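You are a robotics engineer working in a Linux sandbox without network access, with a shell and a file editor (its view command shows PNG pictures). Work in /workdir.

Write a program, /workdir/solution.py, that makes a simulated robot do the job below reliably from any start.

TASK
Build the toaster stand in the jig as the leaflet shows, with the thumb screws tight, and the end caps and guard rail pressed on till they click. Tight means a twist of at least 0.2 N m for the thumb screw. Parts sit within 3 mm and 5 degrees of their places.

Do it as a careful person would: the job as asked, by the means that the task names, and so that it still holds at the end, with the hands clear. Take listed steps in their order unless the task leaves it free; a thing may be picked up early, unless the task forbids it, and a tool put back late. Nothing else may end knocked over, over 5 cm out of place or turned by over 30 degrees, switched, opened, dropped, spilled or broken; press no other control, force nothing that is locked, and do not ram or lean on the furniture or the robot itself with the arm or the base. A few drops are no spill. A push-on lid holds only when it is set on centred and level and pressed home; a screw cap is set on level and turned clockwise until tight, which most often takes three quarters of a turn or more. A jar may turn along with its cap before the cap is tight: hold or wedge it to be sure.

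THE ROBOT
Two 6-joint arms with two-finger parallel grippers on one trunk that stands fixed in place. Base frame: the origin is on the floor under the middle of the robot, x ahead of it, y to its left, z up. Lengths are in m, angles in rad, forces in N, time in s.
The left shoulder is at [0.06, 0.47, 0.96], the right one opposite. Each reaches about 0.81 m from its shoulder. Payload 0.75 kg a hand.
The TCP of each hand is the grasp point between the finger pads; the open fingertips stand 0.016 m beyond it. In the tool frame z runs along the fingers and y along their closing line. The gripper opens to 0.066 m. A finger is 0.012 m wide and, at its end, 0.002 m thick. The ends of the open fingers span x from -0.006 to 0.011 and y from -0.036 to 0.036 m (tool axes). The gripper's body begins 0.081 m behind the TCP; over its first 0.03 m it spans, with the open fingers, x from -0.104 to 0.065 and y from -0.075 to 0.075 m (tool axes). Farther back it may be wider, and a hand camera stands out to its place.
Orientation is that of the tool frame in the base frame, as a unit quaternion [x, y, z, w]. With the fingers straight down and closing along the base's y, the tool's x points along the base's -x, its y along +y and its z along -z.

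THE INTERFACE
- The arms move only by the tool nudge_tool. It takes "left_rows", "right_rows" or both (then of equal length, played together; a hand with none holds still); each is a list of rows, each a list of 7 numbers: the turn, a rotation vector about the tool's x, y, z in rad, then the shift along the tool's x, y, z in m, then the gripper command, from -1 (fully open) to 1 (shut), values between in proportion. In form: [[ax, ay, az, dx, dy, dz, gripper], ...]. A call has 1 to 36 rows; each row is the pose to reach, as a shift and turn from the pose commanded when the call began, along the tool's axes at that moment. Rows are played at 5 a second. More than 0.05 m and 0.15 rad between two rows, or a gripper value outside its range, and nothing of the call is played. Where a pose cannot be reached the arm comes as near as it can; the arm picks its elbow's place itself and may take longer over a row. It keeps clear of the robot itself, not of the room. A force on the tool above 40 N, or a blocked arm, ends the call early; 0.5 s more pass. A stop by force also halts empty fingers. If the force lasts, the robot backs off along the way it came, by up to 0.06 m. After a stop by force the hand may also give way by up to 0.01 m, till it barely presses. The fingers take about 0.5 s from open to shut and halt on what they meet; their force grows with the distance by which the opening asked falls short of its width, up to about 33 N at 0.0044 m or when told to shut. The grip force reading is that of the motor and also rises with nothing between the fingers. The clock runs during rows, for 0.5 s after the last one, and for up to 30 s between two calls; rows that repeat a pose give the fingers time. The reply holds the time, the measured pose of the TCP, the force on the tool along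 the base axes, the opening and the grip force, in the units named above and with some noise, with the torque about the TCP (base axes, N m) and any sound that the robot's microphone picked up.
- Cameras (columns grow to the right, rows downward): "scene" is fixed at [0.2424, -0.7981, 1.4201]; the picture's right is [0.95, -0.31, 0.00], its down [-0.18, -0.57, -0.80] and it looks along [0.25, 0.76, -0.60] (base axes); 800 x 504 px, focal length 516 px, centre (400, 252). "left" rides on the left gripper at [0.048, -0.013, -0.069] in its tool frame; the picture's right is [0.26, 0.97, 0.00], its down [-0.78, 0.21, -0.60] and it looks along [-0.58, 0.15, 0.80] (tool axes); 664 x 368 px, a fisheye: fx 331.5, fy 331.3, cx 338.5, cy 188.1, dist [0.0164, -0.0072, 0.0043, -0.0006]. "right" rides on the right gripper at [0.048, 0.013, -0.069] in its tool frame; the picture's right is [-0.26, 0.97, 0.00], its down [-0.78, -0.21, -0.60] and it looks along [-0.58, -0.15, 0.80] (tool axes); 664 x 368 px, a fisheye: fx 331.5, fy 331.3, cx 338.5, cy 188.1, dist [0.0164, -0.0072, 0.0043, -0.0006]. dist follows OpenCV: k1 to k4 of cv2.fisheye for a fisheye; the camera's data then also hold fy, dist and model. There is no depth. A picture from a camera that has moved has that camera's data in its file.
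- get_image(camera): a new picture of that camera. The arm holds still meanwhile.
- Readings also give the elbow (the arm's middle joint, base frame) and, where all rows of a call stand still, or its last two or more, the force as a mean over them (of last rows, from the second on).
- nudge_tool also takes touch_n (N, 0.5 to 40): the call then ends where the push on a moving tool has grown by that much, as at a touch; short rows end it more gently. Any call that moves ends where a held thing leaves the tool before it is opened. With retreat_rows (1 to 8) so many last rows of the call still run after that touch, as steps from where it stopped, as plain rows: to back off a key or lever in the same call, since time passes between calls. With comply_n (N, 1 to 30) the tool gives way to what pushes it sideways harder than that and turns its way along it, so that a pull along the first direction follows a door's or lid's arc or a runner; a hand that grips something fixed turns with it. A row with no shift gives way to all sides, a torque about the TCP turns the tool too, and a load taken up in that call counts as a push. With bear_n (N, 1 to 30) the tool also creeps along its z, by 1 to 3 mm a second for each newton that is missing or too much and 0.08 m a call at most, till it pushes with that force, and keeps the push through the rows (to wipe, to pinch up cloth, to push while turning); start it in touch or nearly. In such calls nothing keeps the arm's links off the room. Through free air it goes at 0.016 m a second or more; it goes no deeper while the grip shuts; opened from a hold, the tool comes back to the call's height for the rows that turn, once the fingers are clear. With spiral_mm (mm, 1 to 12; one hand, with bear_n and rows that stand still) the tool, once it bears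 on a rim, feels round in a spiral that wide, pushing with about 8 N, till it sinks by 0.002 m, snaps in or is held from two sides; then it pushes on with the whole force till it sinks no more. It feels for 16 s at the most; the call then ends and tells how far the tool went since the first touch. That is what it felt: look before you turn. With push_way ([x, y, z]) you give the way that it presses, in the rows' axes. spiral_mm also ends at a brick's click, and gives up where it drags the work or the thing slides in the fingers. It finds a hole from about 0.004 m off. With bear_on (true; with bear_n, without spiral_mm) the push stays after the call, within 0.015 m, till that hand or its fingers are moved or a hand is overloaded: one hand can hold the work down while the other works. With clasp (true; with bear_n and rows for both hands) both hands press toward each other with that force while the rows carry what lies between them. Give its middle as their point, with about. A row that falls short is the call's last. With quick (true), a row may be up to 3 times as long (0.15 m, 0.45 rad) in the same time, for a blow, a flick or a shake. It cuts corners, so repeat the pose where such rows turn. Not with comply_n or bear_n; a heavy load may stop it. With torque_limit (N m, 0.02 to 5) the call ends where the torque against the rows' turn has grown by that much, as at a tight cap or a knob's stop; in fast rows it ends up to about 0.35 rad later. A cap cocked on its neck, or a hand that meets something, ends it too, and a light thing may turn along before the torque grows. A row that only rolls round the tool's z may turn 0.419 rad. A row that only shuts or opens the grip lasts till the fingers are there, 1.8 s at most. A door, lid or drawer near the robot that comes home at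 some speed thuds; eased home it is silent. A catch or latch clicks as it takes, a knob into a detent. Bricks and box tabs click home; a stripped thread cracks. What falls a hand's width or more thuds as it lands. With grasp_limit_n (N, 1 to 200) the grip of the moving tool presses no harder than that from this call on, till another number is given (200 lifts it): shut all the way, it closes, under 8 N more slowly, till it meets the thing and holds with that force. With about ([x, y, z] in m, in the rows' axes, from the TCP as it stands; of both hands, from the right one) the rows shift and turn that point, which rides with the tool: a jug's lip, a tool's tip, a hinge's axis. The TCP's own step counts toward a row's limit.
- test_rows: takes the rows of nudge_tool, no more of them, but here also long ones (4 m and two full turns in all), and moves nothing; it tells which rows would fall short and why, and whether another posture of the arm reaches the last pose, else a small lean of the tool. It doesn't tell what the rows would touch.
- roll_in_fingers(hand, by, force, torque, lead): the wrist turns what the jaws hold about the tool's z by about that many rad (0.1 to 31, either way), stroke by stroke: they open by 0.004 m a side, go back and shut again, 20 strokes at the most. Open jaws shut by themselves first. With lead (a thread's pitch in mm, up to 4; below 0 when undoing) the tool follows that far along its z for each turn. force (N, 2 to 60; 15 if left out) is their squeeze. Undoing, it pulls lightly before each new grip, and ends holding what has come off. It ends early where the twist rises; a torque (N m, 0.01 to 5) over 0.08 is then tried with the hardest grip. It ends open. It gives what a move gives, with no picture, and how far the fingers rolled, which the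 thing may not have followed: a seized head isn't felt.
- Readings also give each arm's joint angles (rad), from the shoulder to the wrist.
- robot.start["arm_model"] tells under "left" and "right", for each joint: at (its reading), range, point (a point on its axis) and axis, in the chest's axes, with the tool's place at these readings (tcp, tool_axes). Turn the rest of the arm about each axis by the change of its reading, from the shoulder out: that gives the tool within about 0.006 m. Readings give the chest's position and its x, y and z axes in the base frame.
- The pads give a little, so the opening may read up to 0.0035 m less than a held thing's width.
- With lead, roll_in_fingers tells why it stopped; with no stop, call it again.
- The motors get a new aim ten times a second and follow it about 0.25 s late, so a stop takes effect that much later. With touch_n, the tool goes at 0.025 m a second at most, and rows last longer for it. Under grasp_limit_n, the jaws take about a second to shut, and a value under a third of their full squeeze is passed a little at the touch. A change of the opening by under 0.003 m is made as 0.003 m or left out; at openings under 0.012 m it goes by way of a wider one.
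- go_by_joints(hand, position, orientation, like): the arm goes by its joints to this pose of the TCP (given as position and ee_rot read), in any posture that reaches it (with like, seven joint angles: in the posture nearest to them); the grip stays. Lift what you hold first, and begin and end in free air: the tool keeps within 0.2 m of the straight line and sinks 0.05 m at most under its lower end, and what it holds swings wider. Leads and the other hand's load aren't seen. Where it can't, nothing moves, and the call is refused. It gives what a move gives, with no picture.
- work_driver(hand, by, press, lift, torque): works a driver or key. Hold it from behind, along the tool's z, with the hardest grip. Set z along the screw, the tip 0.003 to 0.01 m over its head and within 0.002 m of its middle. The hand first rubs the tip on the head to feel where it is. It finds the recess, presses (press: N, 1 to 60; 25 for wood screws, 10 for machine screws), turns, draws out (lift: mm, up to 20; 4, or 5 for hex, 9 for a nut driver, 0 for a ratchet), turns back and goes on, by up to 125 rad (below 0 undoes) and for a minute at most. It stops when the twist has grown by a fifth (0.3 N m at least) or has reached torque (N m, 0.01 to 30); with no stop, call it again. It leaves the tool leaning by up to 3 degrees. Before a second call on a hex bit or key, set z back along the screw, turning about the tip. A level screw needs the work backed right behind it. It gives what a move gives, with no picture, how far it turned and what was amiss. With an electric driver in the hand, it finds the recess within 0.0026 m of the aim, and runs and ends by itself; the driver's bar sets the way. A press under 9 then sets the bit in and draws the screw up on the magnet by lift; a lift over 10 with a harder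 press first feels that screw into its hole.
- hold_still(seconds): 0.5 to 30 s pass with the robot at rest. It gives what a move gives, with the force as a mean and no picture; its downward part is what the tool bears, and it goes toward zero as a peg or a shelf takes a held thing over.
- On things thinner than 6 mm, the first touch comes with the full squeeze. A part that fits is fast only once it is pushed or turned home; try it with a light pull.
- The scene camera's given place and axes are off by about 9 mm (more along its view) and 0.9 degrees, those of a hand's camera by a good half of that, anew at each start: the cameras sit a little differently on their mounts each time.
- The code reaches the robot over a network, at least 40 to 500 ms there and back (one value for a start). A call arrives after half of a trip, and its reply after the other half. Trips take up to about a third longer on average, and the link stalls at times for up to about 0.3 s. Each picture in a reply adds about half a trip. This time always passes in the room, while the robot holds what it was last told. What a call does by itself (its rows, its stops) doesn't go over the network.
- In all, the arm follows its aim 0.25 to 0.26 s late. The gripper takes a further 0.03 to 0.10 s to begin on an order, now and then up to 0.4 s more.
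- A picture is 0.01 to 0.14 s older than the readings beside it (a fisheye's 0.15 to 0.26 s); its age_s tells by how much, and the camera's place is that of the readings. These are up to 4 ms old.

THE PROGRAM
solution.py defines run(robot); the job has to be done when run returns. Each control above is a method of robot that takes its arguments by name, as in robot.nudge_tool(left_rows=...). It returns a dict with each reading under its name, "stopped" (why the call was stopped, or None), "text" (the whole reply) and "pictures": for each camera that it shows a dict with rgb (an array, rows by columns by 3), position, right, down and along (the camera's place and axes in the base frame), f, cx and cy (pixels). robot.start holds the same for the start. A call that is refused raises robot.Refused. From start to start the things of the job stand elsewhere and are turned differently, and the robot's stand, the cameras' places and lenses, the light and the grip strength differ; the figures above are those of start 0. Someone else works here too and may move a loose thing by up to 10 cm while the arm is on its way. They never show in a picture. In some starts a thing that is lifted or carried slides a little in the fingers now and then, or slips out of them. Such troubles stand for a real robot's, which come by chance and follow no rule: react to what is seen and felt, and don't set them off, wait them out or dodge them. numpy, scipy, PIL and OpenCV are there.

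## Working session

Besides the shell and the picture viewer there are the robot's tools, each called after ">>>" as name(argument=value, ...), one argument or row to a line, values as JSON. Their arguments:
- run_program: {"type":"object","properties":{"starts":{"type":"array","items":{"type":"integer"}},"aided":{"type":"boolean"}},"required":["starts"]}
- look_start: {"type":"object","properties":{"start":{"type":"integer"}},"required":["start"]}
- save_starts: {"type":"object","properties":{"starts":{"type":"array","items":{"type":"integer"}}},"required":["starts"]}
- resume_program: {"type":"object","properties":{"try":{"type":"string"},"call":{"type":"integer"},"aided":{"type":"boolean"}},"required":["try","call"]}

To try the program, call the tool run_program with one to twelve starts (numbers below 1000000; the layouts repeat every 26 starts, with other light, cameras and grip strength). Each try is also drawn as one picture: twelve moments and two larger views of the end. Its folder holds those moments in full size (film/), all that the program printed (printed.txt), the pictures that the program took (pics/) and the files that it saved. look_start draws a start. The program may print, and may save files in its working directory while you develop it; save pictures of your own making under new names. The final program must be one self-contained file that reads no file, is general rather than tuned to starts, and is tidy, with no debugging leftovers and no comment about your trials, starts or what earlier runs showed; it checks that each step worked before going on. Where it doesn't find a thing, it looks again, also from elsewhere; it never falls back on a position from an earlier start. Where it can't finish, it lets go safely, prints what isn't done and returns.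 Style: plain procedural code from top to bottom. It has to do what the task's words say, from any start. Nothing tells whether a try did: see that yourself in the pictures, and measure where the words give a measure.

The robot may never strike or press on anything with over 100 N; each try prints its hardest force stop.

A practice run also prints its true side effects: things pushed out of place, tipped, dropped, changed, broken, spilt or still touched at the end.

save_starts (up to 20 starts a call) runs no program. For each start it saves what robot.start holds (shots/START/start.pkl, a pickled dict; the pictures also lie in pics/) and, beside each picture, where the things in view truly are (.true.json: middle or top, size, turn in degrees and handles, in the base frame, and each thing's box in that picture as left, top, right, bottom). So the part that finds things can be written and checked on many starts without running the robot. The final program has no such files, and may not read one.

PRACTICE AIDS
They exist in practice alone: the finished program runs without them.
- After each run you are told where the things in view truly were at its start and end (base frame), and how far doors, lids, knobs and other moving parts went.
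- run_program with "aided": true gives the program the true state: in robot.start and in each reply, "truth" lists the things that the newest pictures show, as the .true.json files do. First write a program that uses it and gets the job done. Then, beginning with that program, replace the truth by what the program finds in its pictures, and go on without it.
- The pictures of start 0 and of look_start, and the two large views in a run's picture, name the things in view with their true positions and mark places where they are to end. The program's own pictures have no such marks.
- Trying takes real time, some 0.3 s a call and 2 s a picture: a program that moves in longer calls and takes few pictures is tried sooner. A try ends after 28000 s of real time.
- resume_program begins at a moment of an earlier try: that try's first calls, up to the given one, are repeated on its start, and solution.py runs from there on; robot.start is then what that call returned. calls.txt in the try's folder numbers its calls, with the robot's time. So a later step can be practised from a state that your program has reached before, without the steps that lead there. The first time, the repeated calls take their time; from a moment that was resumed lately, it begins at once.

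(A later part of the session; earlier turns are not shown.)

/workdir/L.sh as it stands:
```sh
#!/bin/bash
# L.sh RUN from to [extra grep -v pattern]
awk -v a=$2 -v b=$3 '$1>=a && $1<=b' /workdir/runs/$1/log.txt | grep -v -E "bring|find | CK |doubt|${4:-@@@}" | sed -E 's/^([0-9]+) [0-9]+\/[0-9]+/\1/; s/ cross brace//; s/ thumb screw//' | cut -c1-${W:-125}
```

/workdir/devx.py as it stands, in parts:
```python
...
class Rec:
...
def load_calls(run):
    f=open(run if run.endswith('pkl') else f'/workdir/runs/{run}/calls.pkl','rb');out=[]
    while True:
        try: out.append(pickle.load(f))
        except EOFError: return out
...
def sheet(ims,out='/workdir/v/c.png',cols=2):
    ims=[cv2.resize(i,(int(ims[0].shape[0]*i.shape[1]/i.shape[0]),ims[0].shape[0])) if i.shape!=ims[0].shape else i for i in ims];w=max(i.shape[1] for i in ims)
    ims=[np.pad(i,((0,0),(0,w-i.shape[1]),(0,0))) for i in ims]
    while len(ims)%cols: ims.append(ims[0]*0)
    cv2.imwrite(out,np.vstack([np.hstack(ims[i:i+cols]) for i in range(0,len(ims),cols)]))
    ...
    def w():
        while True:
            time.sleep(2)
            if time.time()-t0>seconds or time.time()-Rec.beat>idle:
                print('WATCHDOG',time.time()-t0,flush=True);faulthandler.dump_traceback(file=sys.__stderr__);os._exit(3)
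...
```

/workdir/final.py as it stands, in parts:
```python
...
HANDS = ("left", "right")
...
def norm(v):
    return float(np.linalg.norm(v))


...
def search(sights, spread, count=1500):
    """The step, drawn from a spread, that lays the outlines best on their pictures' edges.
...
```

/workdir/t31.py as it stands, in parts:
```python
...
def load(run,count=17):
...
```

```bash
cd /workdir && cat src/g_move.py
```

```text
# ---------------------------------------------------------------- moving
# A joint sags under weight and trails its aim by a band of friction; the aims allow for both.

SAG = np.array([0, 2.4, 2.5, 12, 4, 0]) * 1e-3
SOFTNESS = np.array([10, 5, 6, 30, 15, 30]) * 1e-3
BAND, BAND_PER_WEIGHT = np.array([2, 4.5, 6, 2.5, 3, 2.8]) * 1e-3, np.array([0, 1.2, 0, 0, 0, 0]) * 1e-3
STRETCHED = 1.35


class Trouble(Exception):
    """A step has not gone as planned."""


def grip_for(opening):
    return float(np.clip(1 - opening / 0.033, -1, 1))


def torques_from(links, force, point):
    return (np.cross(point[..., None, :] - links.points, force[..., None, :]) * links.axes).sum(-1)


def give_under(arm, force, point):
    """How far the aims must lie beyond the joints for the hand to put a force on a point."""
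    return SOFTNESS * torques_from(true_links(arm), force, point)


def sag_and_band(arm, q):
    links = chain(arm, q, arm.shoulder)
    own = weight_torques(links, 0.0)
    load = 0 * own
    if arm.held:
        middle = (links.tool @ arm.held.pose @ np.append(arm.held.form.centre, 1))[..., :3]
        load = torques_from(links, -9.81 * load_of(arm) * Z, middle)
    return SAG * own + SOFTNESS * load, BAND + BAND_PER_WEIGHT * np.abs(own + load)


def aims_for(arm, path):
    sags, bands = sag_and_band(arm, np.vstack([arm.q, path]))
    lead, before, aims = np.clip(arm.aim + sags[0] - arm.q, -bands[0], bands[0]), arm.q, []
    for q, sag, band in zip(path, sags[1:], bands[1:]):
        lead, before = np.clip(lead + 25 * (q - before), -band, band), q
        aims.append(q - sag + lead)
    return np.array(aims)


def paced(arm, corners, speed=1.0, wary=False):
    """Joint angles row by row along straight pieces, starting and ending gently; if wary, slower near things."""
    fine = np.vstack([corners[0]] + [joint_line(a, b, 0.002) for a, b in zip(corners, corners[1:])])
    if wary:
        speed = speed * np.clip(np.repeat(arm_gap(arm, fine[1::8]), 8)[:len(fine) - 1] / FAR, 0.3, 1)
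    tools = chain(arm, fine, arm.shoulder).tool
    shifts = np.linalg.norm(np.diff(tools[:, :3, 3], axis=0), axis=1)
    turns = np.linalg.norm(rotvec_of(tools[1:, :3, :3] @ np.swapaxes(tools[:-1, :3, :3], 1, 2)), axis=1)
    effort = np.maximum.reduce([shifts / 0.04, turns / 0.11, np.abs(np.diff(fine, axis=0)).max(1) / 0.18]) / speed
    effort = np.concatenate([[0], np.cumsum(effort + 1e-9)])
    pace = np.ones(int(effort[-1]) + 2)
    pace[[0, -1]] = 0.5
    at = np.cumsum(pace) / pace.sum() * effort[-1]
    return np.column_stack([np.interp(at, effort, joint) for joint in fine.T])


def rows_to(arm, aims, quick):
    """Rows for the first aims that fit into one call, and the aims that are left; long steps are halved."""
    aims, most = np.vstack([arm.aim, aims]), 2.5 if quick else 1
    for _ in range(6):
        tools = chain(arm, aims, arm.shoulder).tool
        steps = inverse(tools[:-1]) @ tools[1:]
        long = np.linalg.norm(steps[:, :3, 3], axis=1) > 0.048 * most
        long |= np.linalg.norm(rotvec_of(steps[:, :3, :3]), axis=1) > 0.135 * most
        if not long.any():
            break
        at = np.nonzero(long)[0]
        aims = np.insert(aims, at + 1, (aims[at] + aims[at + 1]) / 2, 0)
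    local = inverse(tools[0]) @ tools[1:37]
    rows = np.column_stack([rotvec_of(local[:, :3, :3]), local[:, :3, 3], np.full(len(local), arm.grip)])
    rows = rows[np.cumsum(np.linalg.norm(rows[:, :3], axis=1) > 2.2) == 0]
    return rows, aims[1:len(rows) + 1], aims[len(rows) + 1:]


def play(arm, aims, free=True, **options):
    """Send the aims. After a move through free air, where the joints came to rest shows what the aim truly is."""
    for _ in range(40):
        rows, sent, aims = rows_to(arm, aims, options.get("quick"))
        expected = arm.q
        for aim, sag, band in zip(sent, *sag_and_band(arm, sent)):
            expected = np.clip(expected, aim + sag - band, aim + sag + band)
        try:
            reply = world.robot.nudge_tool(**{arm.name + "_rows": rows.tolist()}, **options)
        except world.robot.Refused as refusal:
            raise Trouble(f"a move was refused: {refusal}") from None
        take_reading(reply)
        world.clicks += any(line.startswith("heard") and ("snap" in line or "click" in line)
                            for line in reply["text"].splitlines())
        arm.aim = arm.q.copy() if reply["stopped"] else sent[-1]
        if reply["stopped"]:
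            break
        if not len(aims):
            arm.aim = arm.aim + 0.6 * free * (arm.q - expected)
            break
    for each in world.arms.values():
        if each.held and (each.opening < 0.3 * each.width - MM or each is arm and "left the tool" in str(reply["stopped"])):
            forget(each.held)
            each.held = None
            let_go(each, each.width + 2 * MARGINS[-1])
            raise Trouble("it has slipped out of the fingers")
    return reply


def follow(arm, path, **options):
    aims = aims_for(arm, np.array(path))
    return play(arm, np.vstack([aims, aims[-1]]), **options)


def straight(A, B, pitch=0.004):
    """Poses on the straight way from one to another."""
    step = step_between(A, B)
    count = int(max(norm(step[3:]), 0.15 * norm(step[:3])) / pitch) + 1
    return np.array([moved(A, step * (k + 1) / count) for k in range(count)])


def glide(arm, *poses, speed=0.4, start=None, **options):
    """Move the tool in straight lines through the poses; False if the move was stopped."""
    corners = [arm.pose if start is None else start, *poses]
    path = [paced(arm, readings_for(arm, [A, *straight(A, B)]), speed) for A, B in zip(corners, poses)]
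    return not follow(arm, np.vstack(path), **options)["stopped"]


def set_grip(arm, grip):
    arm.grip = grip
    play(arm, np.array([arm.aim]), free=False)


def off_target(arm, target, points, way):
    """How far some points of the tool are from where the target wants them: across a way at most, and along it."""
    miss = carry(arm.pose, points) - carry(target, points)
    along = miss @ way
    return np.linalg.norm(miss - along[:, None] * way, axis=1).max(), along.mean()


def bring(arm, target, points, way, tolerance, tries=4):
    """Come to a pose along a way, again and again until some points of the tool are near enough to their places."""
    if off_target(arm, target, points, way)[0] > 0.025:
        raise Trouble("things are not where they were")
    for attempt in range(tries):
        run_up = [shifted(target, -0.004 * way)] if attempt or abs(off_target(arm, target, points, way)[1]) < 0.003 else []
        if not glide(arm, *run_up, target):
            return False
        across, along = off_target(arm, target, points, way)
        trace("bring", across / MM, along / MM)  #D
        if across < tolerance * (1 + 0.2 * attempt) and abs(along) < 2 * MM:
            break
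    return True


def in_steps(corners):
    """Joint angles row by row with shoulder and elbow going in turn, which keeps the hand over the straight way.

    Where both draw a stretched arm back at once, their friction can be felt as more than the force limit.
    """
    points, rows = np.vstack([corners[0]] + [joint_line(a, b, 0.018) for a, b in zip(corners, corners[1:])]), []
    eased = 0.5 - 0.5 * np.cos(np.linspace(0, np.pi, 13)[1:, None])
        half = (a + b) / 2
        half[1:3] = np.minimum(a, b)[1:3] - (0.003, 0.02)
        rows += [*(a + eased * (half - a)), *np.linspace(half, b, 5)[1:]] if a[2] < STRETCHED and b[1] < a[1] else [b]
    return np.array(rows)


def travel(arm, q, tries=((0.025, 400),)):
    """Go to these joint angles clear of everything; each try names the room wanted and the patience in planning."""
    for wanted, patience in tries:
        corners = route(arm, q, wanted, patience)
        if corners is not None:
            corners, stepwise = [arm.q, *corners], arm.balked and arm.q[2] < STRETCHED
            path = in_steps(corners) if stepwise else paced(arm, corners, 1 - load_of(arm), wary=True)
            arm.balked = bool(follow(arm, path)["stopped"])
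            if arm.balked:
                sag, band = sag_and_band(arm, arm.q)
                arm.aim = arm.q - sag + np.clip(sag, -band, band)
            return not arm.balked
    trace("no route")  #D
    return False
```

```bash
cd /workdir && ls runs/051_start213/snap | sort -n | awk -F. '$1>=1116 && $1<=1140' | tr '\n' ' '; W=190 ./L.sh 051_start213 1122 1135 'xxx' ; python - <<'E'
exec(open('/workdir/final.py').read());exec(open('/workdir/devx.py').read())
C=load_calls('051_start213')
for i in range(1119,1140):
    k,kw,r=C[i]
    if k!='get_image':
        print(i,list(kw)[0],len(list(kw.values())[0]),*[(np.round(np.array(r[h+'_position'])*1000).astype(int).tolist(),r[h+'_force'],r[h+'_opening']) for h in HANDS],(r.get('stopped') or '')[:20])
sheet([cv2.imread(f'runs/051_start213/snap/{n}.jpg') for n in (1122,1124,1127,1135)])
E
```

```text
1118.jpg 1122.jpg 1124.jpg 1127.jpg 1135.jpg 1122 held far 0.72 273.0 [1.4 3.7 -3.2 1.8 -0.4 0.1]
1122 held 0.70 271.0 [1.4 -2.7 0.9 0.4 0.4 -0.5] op 28.8
1122 view left (0.69 269) 
1124 before hook 24 (0.79 49) 
1127 before hook 24 (0.86 55) 
1131 shut 15.2 of 19.2
1132 !! nudge_tool None (heard: thud)
1133 !! nudge_tool None (heard: thud)
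1134 !! nudge_tool stopped in row 10 (left hand): the force on the tool passed its limit at 40 N (the readings are from after the stop) (hand on the other arm); the commanded pose is now the
1135 held far 0.60 12.0 [-11.3 -16.3 -7.0 10.7 -7.4 0.6]
1135 held 0.64 28.0 [-0.0 0.0 0.0 0.1 -0.0 -0.1] op 14.7
1135 view right (0.68 30) 
1135 PLAN hook 24 direct 1.41 r t22 az96 m5 [-5 -8 37] -> r t12 az90 m9 [-5 -8 37] hook 1 0
1119 right_rows 23 ([342, 24, 803], [1.0, -3.8, -5.7], 0.0288) ([269, -498, 1101], [7.5, -0.4, 2.9], 0.0658) 
1120 left_rows 32 ([421, -108, 1007], [6.0, -21.0, -6.3], 0.0288) ([268, -498, 1101], [5.2, -0.1, 1.8], 0.0658) 
1121 left_rows 8 ([394, -146, 936], [4.5, -17.9, -9.3], 0.0288) ([268, -498, 1101], [5.0, -0.5, 2.3], 0.0658) 
1123 right_rows 12 ([394, -146, 937], [5.3, -14.2, -7.2], 0.0288) ([394, -182, 994], [-4.9, -3.5, -0.8], 0.0288) 
1125 right_rows 4 ([394, -146, 937], [4.6, -12.7, -7.2], 0.0288) ([397, -177, 976], [0.7, 0.8, 5.5], 0.0288) 
1126 right_rows 5 ([395, -146, 938], [3.4, -11.6, -6.7], 0.0288) ([395, -175, 976], [-0.4, -0.7, 4.5], 0.0288) 
1128 right_rows 4 ([399, -142, 934], [2.0, -6.0, -7.8], 0.0288) ([400, -169, 966], [1.9, -0.5, 9.7], 0.029) 
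1129 right_rows 5 ([397, -143, 932], [1.5, -2.8, -7.7], 0.0288) ([398, -169, 964], [3.9, -0.9, 11.1], 0.029) 
1130 right_rows 5 ([396, -142, 930], [0.1, -1.3, -8.3], 0.0288) ([398, -169, 961], [-2.7, -4.1, 11.3], 0.0293) 
1131 right_rows 1 ([391, -144, 927], [-1.9, 0.6, -6.8], 0.0288) ([397, -167, 961], [5.0, 0.3, 13.0], 0.0152) 
1132 left_rows 1 ([392, -144, 924], [-1.8, -0.1, -8.4], 0.038) ([397, -167, 962], [2.1, 0.1, 14.7], 0.0152) 
1133 left_rows 5 ([365, -118, 918], [12.3, -26.8, -13.0], 0.0395) ([372, -142, 957], [-3.9, 11.3, 5.7], 0.015) 
1134 left_rows 36 ([365, -113, 922], [-0.8, 2.3, -0.5], 0.0395) ([373, -136, 961], [0.5, 1.0, 0.5], 0.0147) stopped in row 10 (l
1136 right_rows 32 ([364, -115, 930], [-0.1, -0.4, 2.8], 0.0398) ([424, -116, 1011], [-12.2, -9.3, -5.0], 0.0) 
1137 right_rows 1 ([364, -115, 929], [-1.2, 0.9, 3.8], 0.0398) ([423, -116, 1011], [-6.7, -5.6, -4.4], 0.0488) 
1138 right_rows 5 ([364, -115, 928], [-0.5, 1.2, 2.6], 0.0398) ([415, -114, 1052], [1.5, 1.3, -5.2], 0.0488) 
1139 left_rows 23 ([529, 275, 1087], [10.3, -9.1, 0.6], 0.0398) ([415, -114, 1054], [2.7, 3.3, -4.3], 0.0488) 
```

View /workdir/v/c.png

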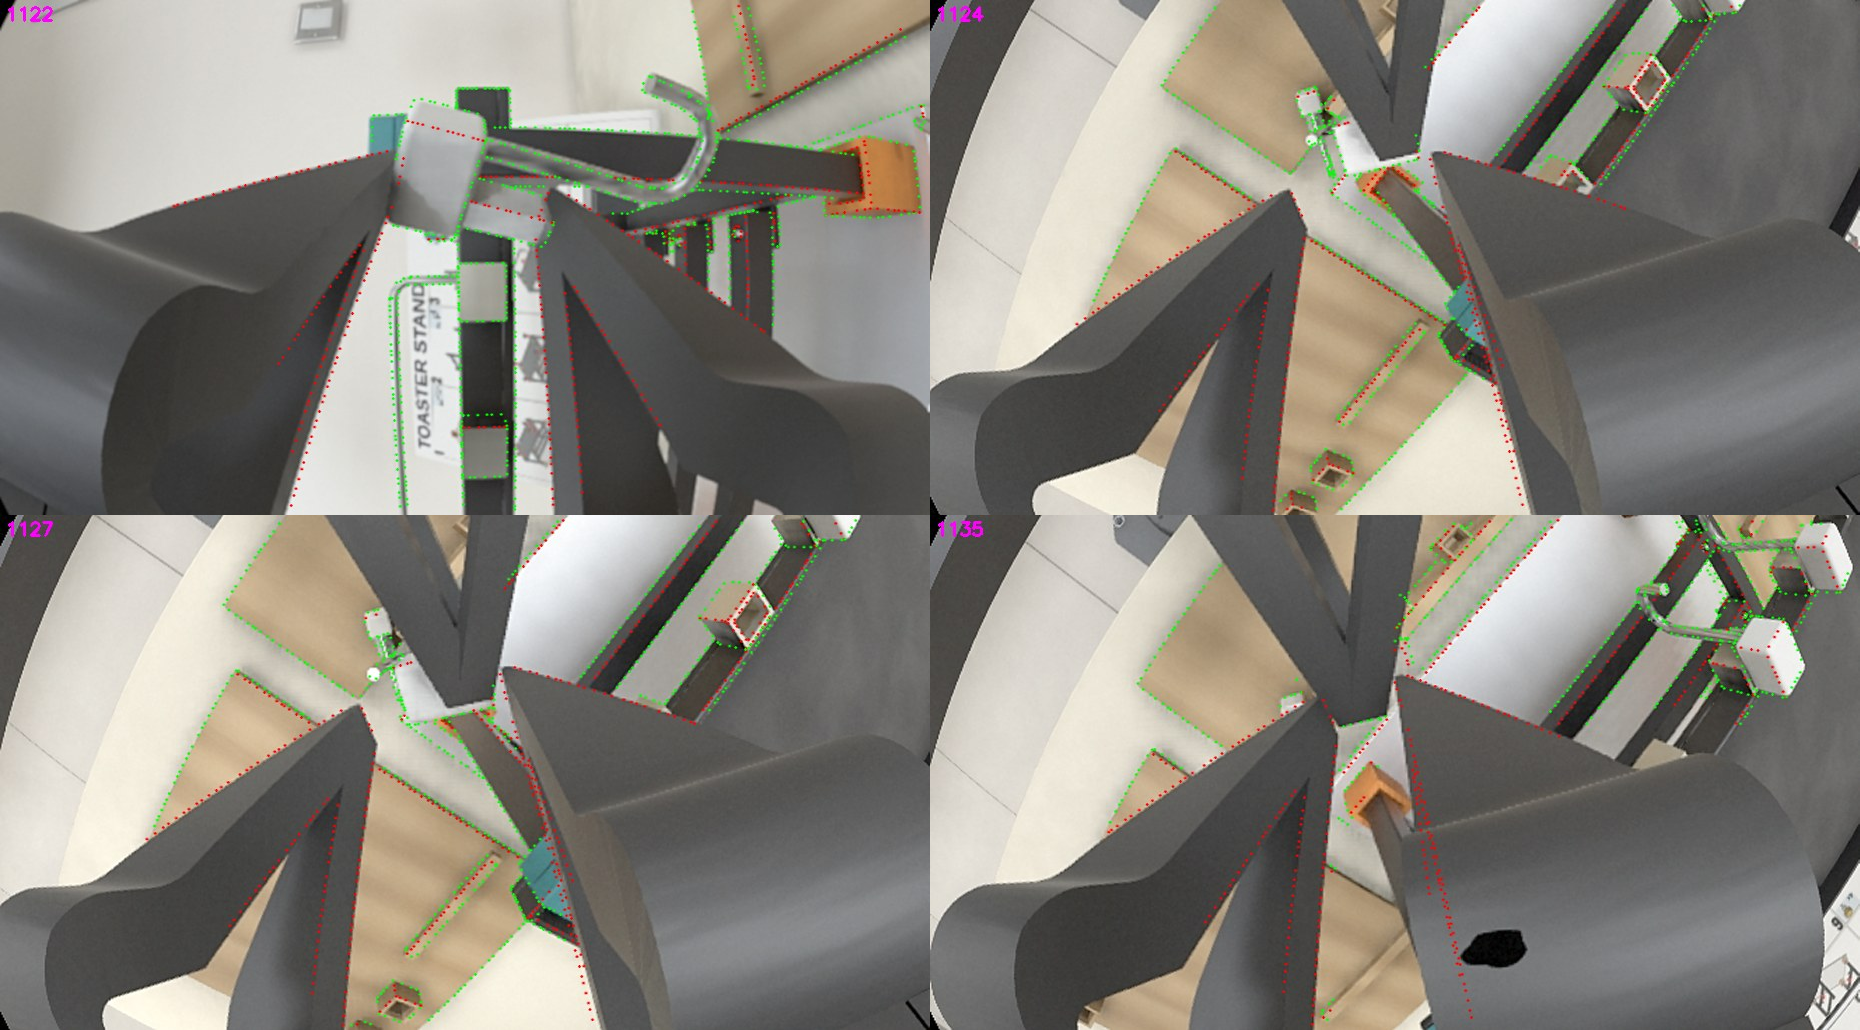

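```bash
cd /workdir && cat > t99.py <<'E'
import glob,re,pickle,sys,numpy as np
def calls(run):
    f=open(run+'/calls.pkl','rb');out=[]
    while True:
        try: k,kw,r=pickle.load(f)
        except Exception: return out
        out.append((k,list(kw),{h:np.array(r[h+'_position'])*1000 for h in('left','right') if h+'_position' in r}))
for run in sorted(glob.glob('runs/0[45][451]_start*')):
    try: L=open(run+'/log.txt').read().split('\n')
    except Exception: continue
    idx=[i for i,l in enumerate(L) if re.search(r'PLAN (hook|screw|cap) \d+ hand over',l)]
    C=None
    for i in idx:
        seg=[]
        for l in L[i+1:]:
            if ' PLAN ' in l: break
            seg.append(l)
        if any(' lifted ' in l for l in seg) or not any(' held ' in l for l in seg[:6]): continue
        bef=[int(l.split()[0]) for l in seg if ' before ' in l];shut=[l for l in seg if ' shut ' in l]
        tr=[l.split('TROUBLE')[1] for l in seg if 'TROUBLE' in l]+['thud' for l in seg if 'thud' in l]
        m=re.search(r'PLAN (\w+) \d+ hand over (\S+) (\w) .*-> (.*)',L[i]);g={'l':'left','r':'right'}[m.group(3)]
        if not shut or not bef: print(run[5:],m.group(1),'no shut',tr);continue
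        C=C or calls(run);n=int(shut[0].split()[0]);w=shut[0].split()
        p0=C[bef[0]-1][2].get(g);push=max(np.linalg.norm(C[k][2][g]-p0) for k in range(bef[0],n) if g in C[k][2])
        print(run[5:],n,m.group(1),'cost',m.group(2),'push %.1f'%push,'at shut %.1f'%np.linalg.norm(C[n][2][g]-p0),'w',w[-1],'def %.1f'%(float(w[-1])-float(w[-3])),m.group(4),p0.round(),tr)
E
timeout 500 python t99.py | cut -c1-170; grep -n "def hand_over_plan" -A48 src/j_grasp.py
```

```text
044_start157 74 hook cost 10.27 push 0.3 at shut 0.7 w 3.00 def 0.1 r t74 az20 m9 [-12   0 -46]  0 [453.  -0. 937.] []
044_start157 686 screw cost 6.31 push 0.6 at shut 0.9 w 25.2 def 1.2 l t34 az-123 m9 [ 0  0 28]  0 [ 320.   48. 1008.] []
044_start157 997 hook cost 6.74 push 0.5 at shut 1.5 w 19.2 def 0.2 r t42 az113 m9 [-5 -3 20]  0 [417. -46. 999.] []
044_start157 1069 hook cost 7.32 push 0.4 at shut 0.8 w 3.00 def 0.1 l t86 az-4 m9 [-26   0 -35]  0 [347. -89. 961.] []
044_start157 1114 hook cost 8.46 push 0.8 at shut 1.5 w 19.2 def -1.4 r t65 az103 m9 [-5  1 22]  0 [348.  47. 956.] []
044_start157 1162 hook cost 8.90 push 0.5 at shut 0.5 w 3.00 def 0.1 l t82 az-44 m9 [-25   0 -33]  0 [366. -92. 950.] []
044_start159 883 screw cost 6.34 push 0.3 at shut 0.4 w 25.2 def 1.0 r t79 az116 m9 [-1  5 25]  0 [301. -98. 936.] []
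044_start159 1339 hook cost 12.06 push 3.4 at shut 3.4 w 3.00 def -0.1 l t51 az-37 m9 [-21   0 -30]  0 [305. -68. 936.] []
044_start159 1426 hook cost 12.24 push 0.3 at shut 0.8 w 19.2 def -0.7 l t62 az13 m9 [-5  0 18]  0 [301. -42. 901.] []
044_start160 873 screw cost 6.94 push 39.8 at shut 40.6 w 12.0 def 1.2 r t86 az31 m9 [ 1 -6 30]  0 [380.  96. 821.] [' it has slipped out of the fingers']
044_start160 908 screw cost 6.83 push 0.2 at shut 0.3 w 25.2 def 1.2 r t21 az64 m9 [ 0  2 27]  0 [355. -21. 937.] []
044_start160 1409 hook cost 8.86 push 1.0 at shut 1.4 w 3.00 def 0.1 l t103 az-15 m9 [-26   0 -41]  0 [ 328. -159.  990.] []
044_start161 681 screw cost 6.26 push 1.0 at shut 1.1 w 25.2 def 1.3 l t35 az-114 m9 [-3 -5 25]  0 [ 329.   95. 1020.] []
044_start162 431 screw cost 6.67 push 2.0 at shut 2.3 w 25.2 def 1.3 r t45 az131 m9 [ 1 -3 27]  0 [312. -84. 924.] []
044_start162 574 screw cost 6.82 push 0.6 at shut 0.8 w 25.2 def 1.3 l t100 az-112 m9 [ 0 -7 23]  0 [398.  11. 945.] []
044_start162 717 screw cost 6.33 push 1.1 at shut 1.2 w 25.2 def 1.3 l t58 az-133 m9 [ 2 -6 23]  0 [280. -38. 926.] []
044_start162 1107 hook cost 9.56 push 0.4 at shut 0.8 w 3.00 def 0.1 l t15 az-84 m9 [-25   0 -33]  0 [407. 110. 916.] []
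044_start162 1122 hook cost 6.54 push 1.7 at shut 2.4 w 19.2 def 0.3 r t21 az152 m9 [-5 -5 21]  0 [ 325. -105.  924.] []
044_start162 1164 hook cost 10.09 push 3.7 at shut 3.5 w 3.00 def 0.1 l t86 az14 m9 [-25   0 -33]  0 [326. -39. 923.] []
044_start165 1182 hook cost 8.94 push 0.4 at shut 0.6 w 13.8 def 0.9 l t58 az-98 m5 [-12   0  20]  0 [ 350. -144.  911.] []
044_start165 1228 hook cost 8.96 push 0.8 at shut 1.0 w 13.8 def 0.9 l t65 az-93 m9 [-14   0  19]  0 [368.  77. 911.] []
044_start165 1278 hook cost 7.60 push 0.6 at shut 1.0 w 13.8 def 0.9 r t38 az74 m9 [-10   0  19]  0 [369. 132. 912.] []
044_start167 694 screw cost 6.09 push 1.0 at shut 1.3 w 25.2 def 1.3 l t71 az-133 m9 [ 0  0 28]  0 [298. 149. 928.] []
044_start167 1240 hook cost 7.45 push 0.7 at shut 1.1 w 3.00 def 0.0 l t115 az-3 m9 [-26   0 -35]  0 [ 349.   34. 1057.] []
044_start167 1403 hook cost 7.14 push 0.7 at shut 0.9 w 3.00 def 0.0 r t38 az17 m9 [-26   0 -35]  0 [308. -12. 922.] []
044_start168 1486 hook cost 6.57 push 0.9 at shut 1.3 w 19.2 def 0.3 r t37 az125 m9 [-5  3 20]  0 [ 380. -100.  932.] []
044_start168 1589 hook cost 11.42 push 6.2 at shut 8.4 w 13.8 def 0.9 l t46 az-91 m9 [-15   0  18]  2 [453.  10. 948.] []
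044_start168 1604 hook cost 12.14 push 1.9 at shut 1.2 w 29.5 def 0.6 r t40 az88 m9 [  4 -13  -2]  0 [341.  25. 916.] []
044_start169 669 screw cost 6.21 push 1.1 at shut 1.8 w 25.2 def 1.2 l t64 az-99 m9 [-2 -6 23]  0 [336.   9. 951.] []
044_start169 968 hook cost 6.99 push 1.1 at shut 1.1 w 3.00 def -0.1 r t88 az27 m9 [-26   0 -41]  0 [401.  96. 960.] []
044_start169 1017 hook cost 7.52 push 0.4 at shut 0.5 w 3.00 def -0.1 l t86 az16 m9 [-25   0 -33]  0 [362. -12. 910.] []
044_start169 1113 hook cost 10.59 push 0.7 at shut 0.8 w 19.2 def 0.3 l t89 az-83 m9 [ -5 -14  -6]  0 [349. -41. 990.] []
044_start169 1126 hook cost 8.70 push 0.6 at shut 1.0 w 13.8 def 0.9 r t59 az83 m9 [-10   0  21]  0 [309. -56. 931.] []
044_start172 93 hook cost 11.67 push 0.5 at shut 1.0 w 3.00 def -0.1 l t61 az-114 m9 [-21   0 -46]  0 [382. -62. 903.] []
044_start172 688 screw cost 6.69 push 0.9 at shut 1.1 w 25.2 def 1.3 r t48 az135 m9 [ 1 -5 25]  0 [314. -84. 977.] []
044_start172 845 screw cost 6.33 push 1.1 at shut 1.6 w 25.2 def 1.3 r t43 az154 m9 [ 0  0 28]  0 [ 309. -125.  917.] []
044_start172 1162 hook cost 6.49 push 0.9 at shut 1.2 w 19.2 def 0.0 r t51 az133 m9 [-5 -3 20]  0 [ 364. -120.  951.] []
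044_start172 1206 hook cost 7.59 push 0.6 at shut 0.9 w 19.2 def 0.3 r t83 az83 m9 [-5  3 20]  0 [392.   9. 920.] []
044_start172 1372 hook cost 9.41 push 0.4 at shut 1.5 w 19.2 def 0.3 l t85 az-86 m9 [-5 -8 18]  2 [395. -93. 916.] []
044_start172 1386 hook cost 7.19 push 0.5 at shut 0.8 w 3.00 def -0.1 r t90 az5 m9 [-26   0 -35]  0 [443.  93. 906.] []
044_start172 1442 hook cost 11.62 push 0.4 at shut 1.4 w 19.2 def 0.3 l t52 az-88 m5 [-5 -6 19]  1 [ 398. -122.  960.] []
044_start178 1429 screw cost 6.86 push 0.7 at shut 0.9 w 25.2 def 1.3 l t72 az-103 m9 [ 5 -5 29]  0 [301. -90. 900.] []
044_start178 1862 hook cost 9.12 push 0.7 at shut 0.8 w 3.00 def -0.1 l t106 az-16 m9 [-26   0 -35]  0 [ 452.  -86. 1041.] []
044_start178 1910 hook cost 7.48 push 1.0 at shut 1.9 w 13.8 def 0.8 r t45 az101 m9 [-10   0  19]  0 [333. 102. 919.] []
045_start182 776 screw cost 5.15 push 0.7 at shut 0.8 w 25.2 def 1.1 r t38 az111 m9 [-1  0 31]  0 [318.  14. 921.] []
045_start182 1241 hook cost 9.36 push 0.4 at shut 1.2 w 3.00 def -0.1 r t77 az13 m9 [-26   0 -35]  0 [387.  62. 916.] []
045_start187 755 screw cost 6.19 push 1.0 at shut 1.1 w 25.2 def 1.0 l t42 az-93 m9 [-1 -5 25]  0 [353.  96. 960.] []
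045_start187 1253 hook cost 9.08 push 1.4 at shut 2.1 w 19.2 def 0.2 r t52 az103 m9 [ -5 -10  14]  0 [321. -28. 946.] []
045_start192 554 screw cost 6.36 push 0.7 at shut 0.6 w 25.2 def 1.1 r t38 az14 m9 [ 1 -4 26]  0 [406. -10. 925.] []
045_start192 690 screw cost 6.16 push 0.4 at shut 0.7 w 25.2 def 1.1 r t31 az107 m9 [ 2 -4 26]  0 [ 328. -139.  906.] []
045_start192 1297 hook cost 7.59 push 1.3 at shut 1.8 w 3.00 def -0.1 r t50 az6 m9 [-23   0 -31]  0 [305. -84. 927.] []
045_start194 1230 hook cost 9.98 push 1.8 at shut 1.9 w 19.2 def 0.5 l t93 az-96 m9 [-5 11 12]  0 [363. -64. 910.] []
045_start194 1340 hook cost 10.39 push 3.1 at shut 3.3 w 19.2 def 0.1 l t89 az-99 m9 [-5  8 20]  0 [360. -74. 976.] []
045_start194 1666 hook cost 7.23 push 1.1 at shut 1.8 w 3.00 def 0.1 r t61 az15 m9 [-25   0 -33]  0 [460.   3. 915.] []
045_start201 1369 hook cost 8.02 push 1.8 at shut 1.8 w 13.8 def 0.9 l t103 az-105 m9 [-16   0   8]  0 [331. -89. 950.] []
045_start201 1420 hook cost 9.12 push 1.9 at shut 2.2 w 3.00 def -0.1 l t81 az-33 m9 [-23   0 -31]  2 [447. -92. 984.] []
045_start203 665 screw cost 5.89 push 0.9 at shut 0.9 w 25.2 def 1.0 l t98 az-104 m9 [-3 -1 27]  0 [339. 110. 954.] []
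045_start203 878 cap cost 11.39 push 0.4 at shut 2.1 w 21.8 def 0.9 r t85 az100 m9 [ 0 -8  2]  0 [ 405.  -18. 1062.] []
045_start203 890 cap cost 5.92 push 0.6 at shut 0.7 w 21.8 def 0.9 l t41 az-75 m9 [-5  0 17]  0 [ 310.  -68. 1024.] []
045_start205 685 screw cost 7.19 push 0.3 at shut 1.2 w 25.2 def 1.1 r t32 az82 m5 [ 3 -5 30]  0 [298. 104. 921.] []
045_start205 1041 hook cost 6.54 push 0.2 at shut 1.1 w 19.2 def 0.4 r t47 az109 m9 [-5 -3 20]  0 [383.  11. 948.] []
045_start205 1093 hook cost 6.73 push 0.1 at shut 0.4 w 13.8 def 1.0 l t91 az-37 m9 [-14   0   8]  0 [321. -88. 929.] []
045_start205 1138 hook cost 7.39 push 0.4 at shut 1.2 w 13.8 def 1.0 r t11 az99 m9 [-8  0 20]  0 [358.  -9. 927.] []
045_start205 1184 hook cost 7.11 push 1.0 at shut 1.2 w 3.00 def 0.1 l t72 az-32 m9 [-26   0 -35]  0 [373. -72. 985.] []
045_start206 743 screw cost 6.03 push 0.7 at shut 0.9 w 25.2 def 1.0 r t27 az-158 m9 [ 0 -2 27]  0 [ 301. -117.  918.] []
045_start206 871 screw cost 5.32 push 1.1 at shut 1.5 w 25.2 def 1.0 r t49 az110 m9 [-8  2 27]  0 [321.  66. 945.] []
045_start206 1223 hook cost 10.12 push 2.7 at shut 3.2 w 3.00 def -0.1 r t68 az30 m9 [-25   0 -34]  0 [422.  55. 923.] []
045_start206 1331 hook cost 7.58 push 0.9 at shut 1.5 w 13.8 def 0.6 r t54 az100 m9 [-10   0  21]  0 [358.  73. 922.] []
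051_start213 86 hook cost 8.19 push 1.0 at shut 1.3 w 19.2 def 0.5 l t70 az6 m5 [ -5 -13   4]  0 [365. -36. 928.] []
051_start213 99 hook cost 9.08 push 0.9 at shut 1.1 w 3.00 def 0.0 r t73 az96 m9 [ -9   0 -42]  0 [405.  13. 919.] []
051_start213 679 screw cost 6.31 push 0.3 at shut 0.5 w 25.2 def 1.2 l t61 az-79 m9 [-5 -5 23]  0 [ 454.   50. 1041.] []
051_start213 1036 hook cost 6.51 push 0.9 at shut 1.5 w 13.8 def 0.8 l t49 az-97 m9 [-14   0   8]  0 [ 311. -122.  924.] []
051_start213 1131 hook cost 8.39 push 8.2 at shut 10.1 w 19.2 def 4.0 r t19 az88 m9 [-5 -5 19]  0 [ 394. -146.  937.] ['thud', 'thud']
051_start213 1167 hook cost 9.24 push 3.8 at shut 2.0 w 19.2 def 0.5 r t49 az101 m9 [ -5 -10  14]  0 [332.  -7. 946.] []
051_start214 415 screw cost 6.92 push 1.1 at shut 3.0 w 25.2 def 1.2 r t46 az140 m9 [-1 -2 27]  0 [ 357. -132.  977.] []
051_start214 554 screw cost 6.06 push 0.7 at shut 0.8 w 25.2 def 1.2 r t7 az169 m9 [-1  3 27]  0 [ 316. -112.  901.] []
051_start214 667 screw cost 6.31 push 0.5 at shut 2.0 w 25.2 def 1.2 l t80 az-127 m9 [ 0 -3 27]  0 [282.  34. 947.] []
051_start214 hook no shut [' it is not where it was']
051_start214 1189 hook cost 9.59 push 0.4 at shut 0.6 w 3.00 def 0.0 l t67 az-107 m9 [-26   0 -39]  0 [307. -47. 976.] []
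051_start214 1255 hook cost 12.57 push 0.3 at shut 1.2 w 13.8 def 0.9 l t17 az-170 m9 [-14   0  15]  0 [278. 114. 949.] []
051_start216 878 screw cost 6.53 push 0.4 at shut 1.1 w 25.2 def 1.2 l t99 az-129 m9 [ 1 -4 27]  0 [356.  31. 932.] []
051_start217 101 hook cost 9.84 push 2.1 at shut 2.0 w 19.2 def 0.2 l t77 az-85 m5 [-5 13  6]  0 [418. -70. 920.] []
051_start217 115 hook cost 9.06 push 0.3 at shut 0.3 w 3.00 def 0.1 r t79 az-7 m9 [-19   0 -47]  0 [402. -63. 971.] []
051_start217 1141 hook cost 6.71 push 1.1 at shut 1.4 w 13.8 def 0.8 r t43 az129 m9 [-10   0  19]  0 [425. -72. 982.] []
051_start217 1234 hook cost 7.62 push 0.4 at shut 1.1 w 13.8 def 0.8 r t74 az-2 m9 [-14   0   8]  0 [348.  68. 923.] []
051_start217 1277 hook cost 7.79 push 0.5 at shut 1.1 w 13.8 def 0.8 l t23 az14 m9 [-14   0   9]  0 [353.  60. 989.] []
051_start218 590 screw cost 6.34 push 0.7 at shut 1.0 w 25.2 def 1.5 r t13 az15 m9 [ 0  0 28]  0 [346. -56. 916.] []
051_start218 703 screw cost 6.26 push 0.5 at shut 0.6 w 25.2 def 1.2 r t16 az40 m9 [ 0  0 28]  0 [344. -55. 963.] []
051_start219 1145 hook cost 7.11 push 1.0 at shut 1.1 w 3.00 def 0.0 r t57 az18 m9 [-26   0 -35]  0 [329.   8. 922.] []
051_start221 614 screw cost 6.32 push 0.5 at shut 2.2 w 25.2 def 1.1 r t62 az120 m9 [ 0 -2 28]  0 [313.  36. 958.] []
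051_start221 736 screw cost 6.25 push 0.9 at shut 1.0 w 25.2 def 1.4 l t47 az-136 m9 [ 2 -2 27]  0 [339.  99. 954.] []
051_start221 1107 hook cost 7.08 push 0.2 at shut 0.8 w 3.00 def -0.1 l t89 az-23 m9 [-26   0 -35]  0 [318. -87. 980.] []
051_start221 1152 hook cost 8.62 push 0.7 at shut 0.7 w 19.2 def 0.2 r t56 az108 m9 [-5 -4 22]  0 [342.  -3. 986.] []
051_start222 1125 hook cost 7.71 push 0.2 at shut 0.3 w 3.00 def 0.1 l t66 az-31 m9 [-25   0 -33]  0 [ 309. -117.  952.] []
051_start223 698 screw cost 6.37 push 1.2 at shut 1.4 w 25.2 def 1.1 l t54 az-135 m9 [ 0 -2 28]  0 [336.  73. 937.] []
051_start223 1203 hook cost 12.84 push 0.7 at shut 1.0 w 13.8 def 0.9 l t78 az-22 m9 [-10   0  17]  0 [ 353. -119.  964.] []
253:def hand_over_plan(thing, grips, giver, start, end):
254-    """The cheapest way to pass a thing to the other hand, or None: both grips and the pose in the air."""
255-    taker = other_arm(giver)
256-    a, b = (np.nonzero(some_of(each.costs, 45 if thing.mass < HEAVY else 14))[0] for each in (start, end))
257-    if not len(a) or not len(b):
258-        return None
259-    by_pocket = thing.kind == "shelf" and (giver if grips.widths[a].min() < 16 * MM else taker)
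260-    gaps = hands_apart(giver, taker, grips, a, b)
261-    pairs = start.costs[a, None] + end.costs[b] + np.where(gaps > 3 * MM, 2 * ramp(gaps, 0.025, 0) ** 2, np.inf)
262-    count = min(5000, 1200000 // pairs.size, 60000 // len(a))
263-    poses = np.tile(np.eye(4), (count, 1, 1, 1))
264-    if thing.kind == "shelf":
265-        yaws, leans, rolls = RANDOM.uniform((25, 60, -10), (120, 90, 10), (count, 3)).T * DEG
266-        poses[:, 0, :3, :3] = spin(-by_pocket.sign * yaws, 2) @ spin(leans, 1) @ spin(rolls, 2)
267-        poses[:, 0, :3, 3] = RANDOM.uniform((0.24, -0.08, 0.98), (0.38, 0.08, 1.2), (count, 3))
268-    else:
269-        leans = Rotation.from_rotvec(RANDOM.normal(size=(count, 3)) * (1, 1, 0) * (0.8 if thing.mass < 0.08 else 0.1))
270-        poses[:, 0, :3, :3] = spin(RANDOM.uniform(-np.pi, np.pi, count), 2) @ leans.as_matrix()
271-        poses[:, 0, :3, 3] = RANDOM.uniform((0.3, -0.15, 0.9), (0.52, 0.15, 1.15), (count, 3))
272-    poses[:, 0, :3, 3] -= poses[:, 0, :3, :3] @ grips.tools[a, :3, 3].mean(0)
273-    poses = poses[room_gap(placed_balls(poses[:, 0], thing.form.balls), obstacles([thing])) > 0.03]
274-    ours, theirs = (reach_cost(arm, min(thing.mass, 0.42), poses @ tools, backed(poses @ tools, BACK_OFF))
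275-                    + (33 if arm is by_pocket else 3) * weight_cost(thing, poses, tools)
276-                    + way_cost(thing, readings_for(arm, poses @ tools), q)
277-                    for arm, tools, q in ((giver, grips.tools[a], start.q[a]), (taker, grips.tools[b], end.q[b])))
278-    total = pairs + ours[:, :, None] + theirs[:, None] + 2 * poses[:, :, 2, 3, None] - 2
279-    for h, i, k in zip(*np.unravel_index(np.argsort(total, None)[:300:3], total.shape)):
280-        if np.isfinite(total[h, i, k]):
281-            balls = [arm_balls(arm, true_links(arm, readings_for(arm, poses[h, 0] @ grips.tools[n])), 0.03)
282-                     for arm, n in ((giver, a[i]), (taker, b[k]))]
283-            forearms = min(ball_gap(balls[0][-6:], balls[1]), ball_gap(balls[1][-6:], balls[0]))
284-            if min(forearms, room_gap(np.vstack(balls), obstacles([thing]))) > 0.025:
285-                return Record(way="hand over", cost=total[h, i, k] + (3 if thing.kind in SMALL else 1.5),
286-                              to=Record(pose=poses[h, 0]),
287-                              first=grip_of(giver, grips, a[i], start.margins[a[i]]),
288-                              last=grip_of(taker, grips, b[k], end.margins[b[k]]))
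289-    return None
290-
291-
292-def floor_spots():
293-    """Points on the small tray's floor and on the mounted shelf, where a small thing can be laid."""
294-    grids = {"small tray": ((8, 24, 40), range(-145, 146, 29), [8.4]), "shelf": ((-55, -25, 5), range(-96, 97, 32), [4])}
295-    floors = things_of("small tray") + mounted("shelf")
296-    return [spot for floor in floors
297-            for spot in carry(place(floor), np.multiply(list(itertools.product(*grids[floor.kind])), MM))]
298-
299-
300-def laid_at(thing, spots, turns):
301-    """Poses of a thing, turned so, with its middle over these spots and its lowest point on them; and the room round it."""
```

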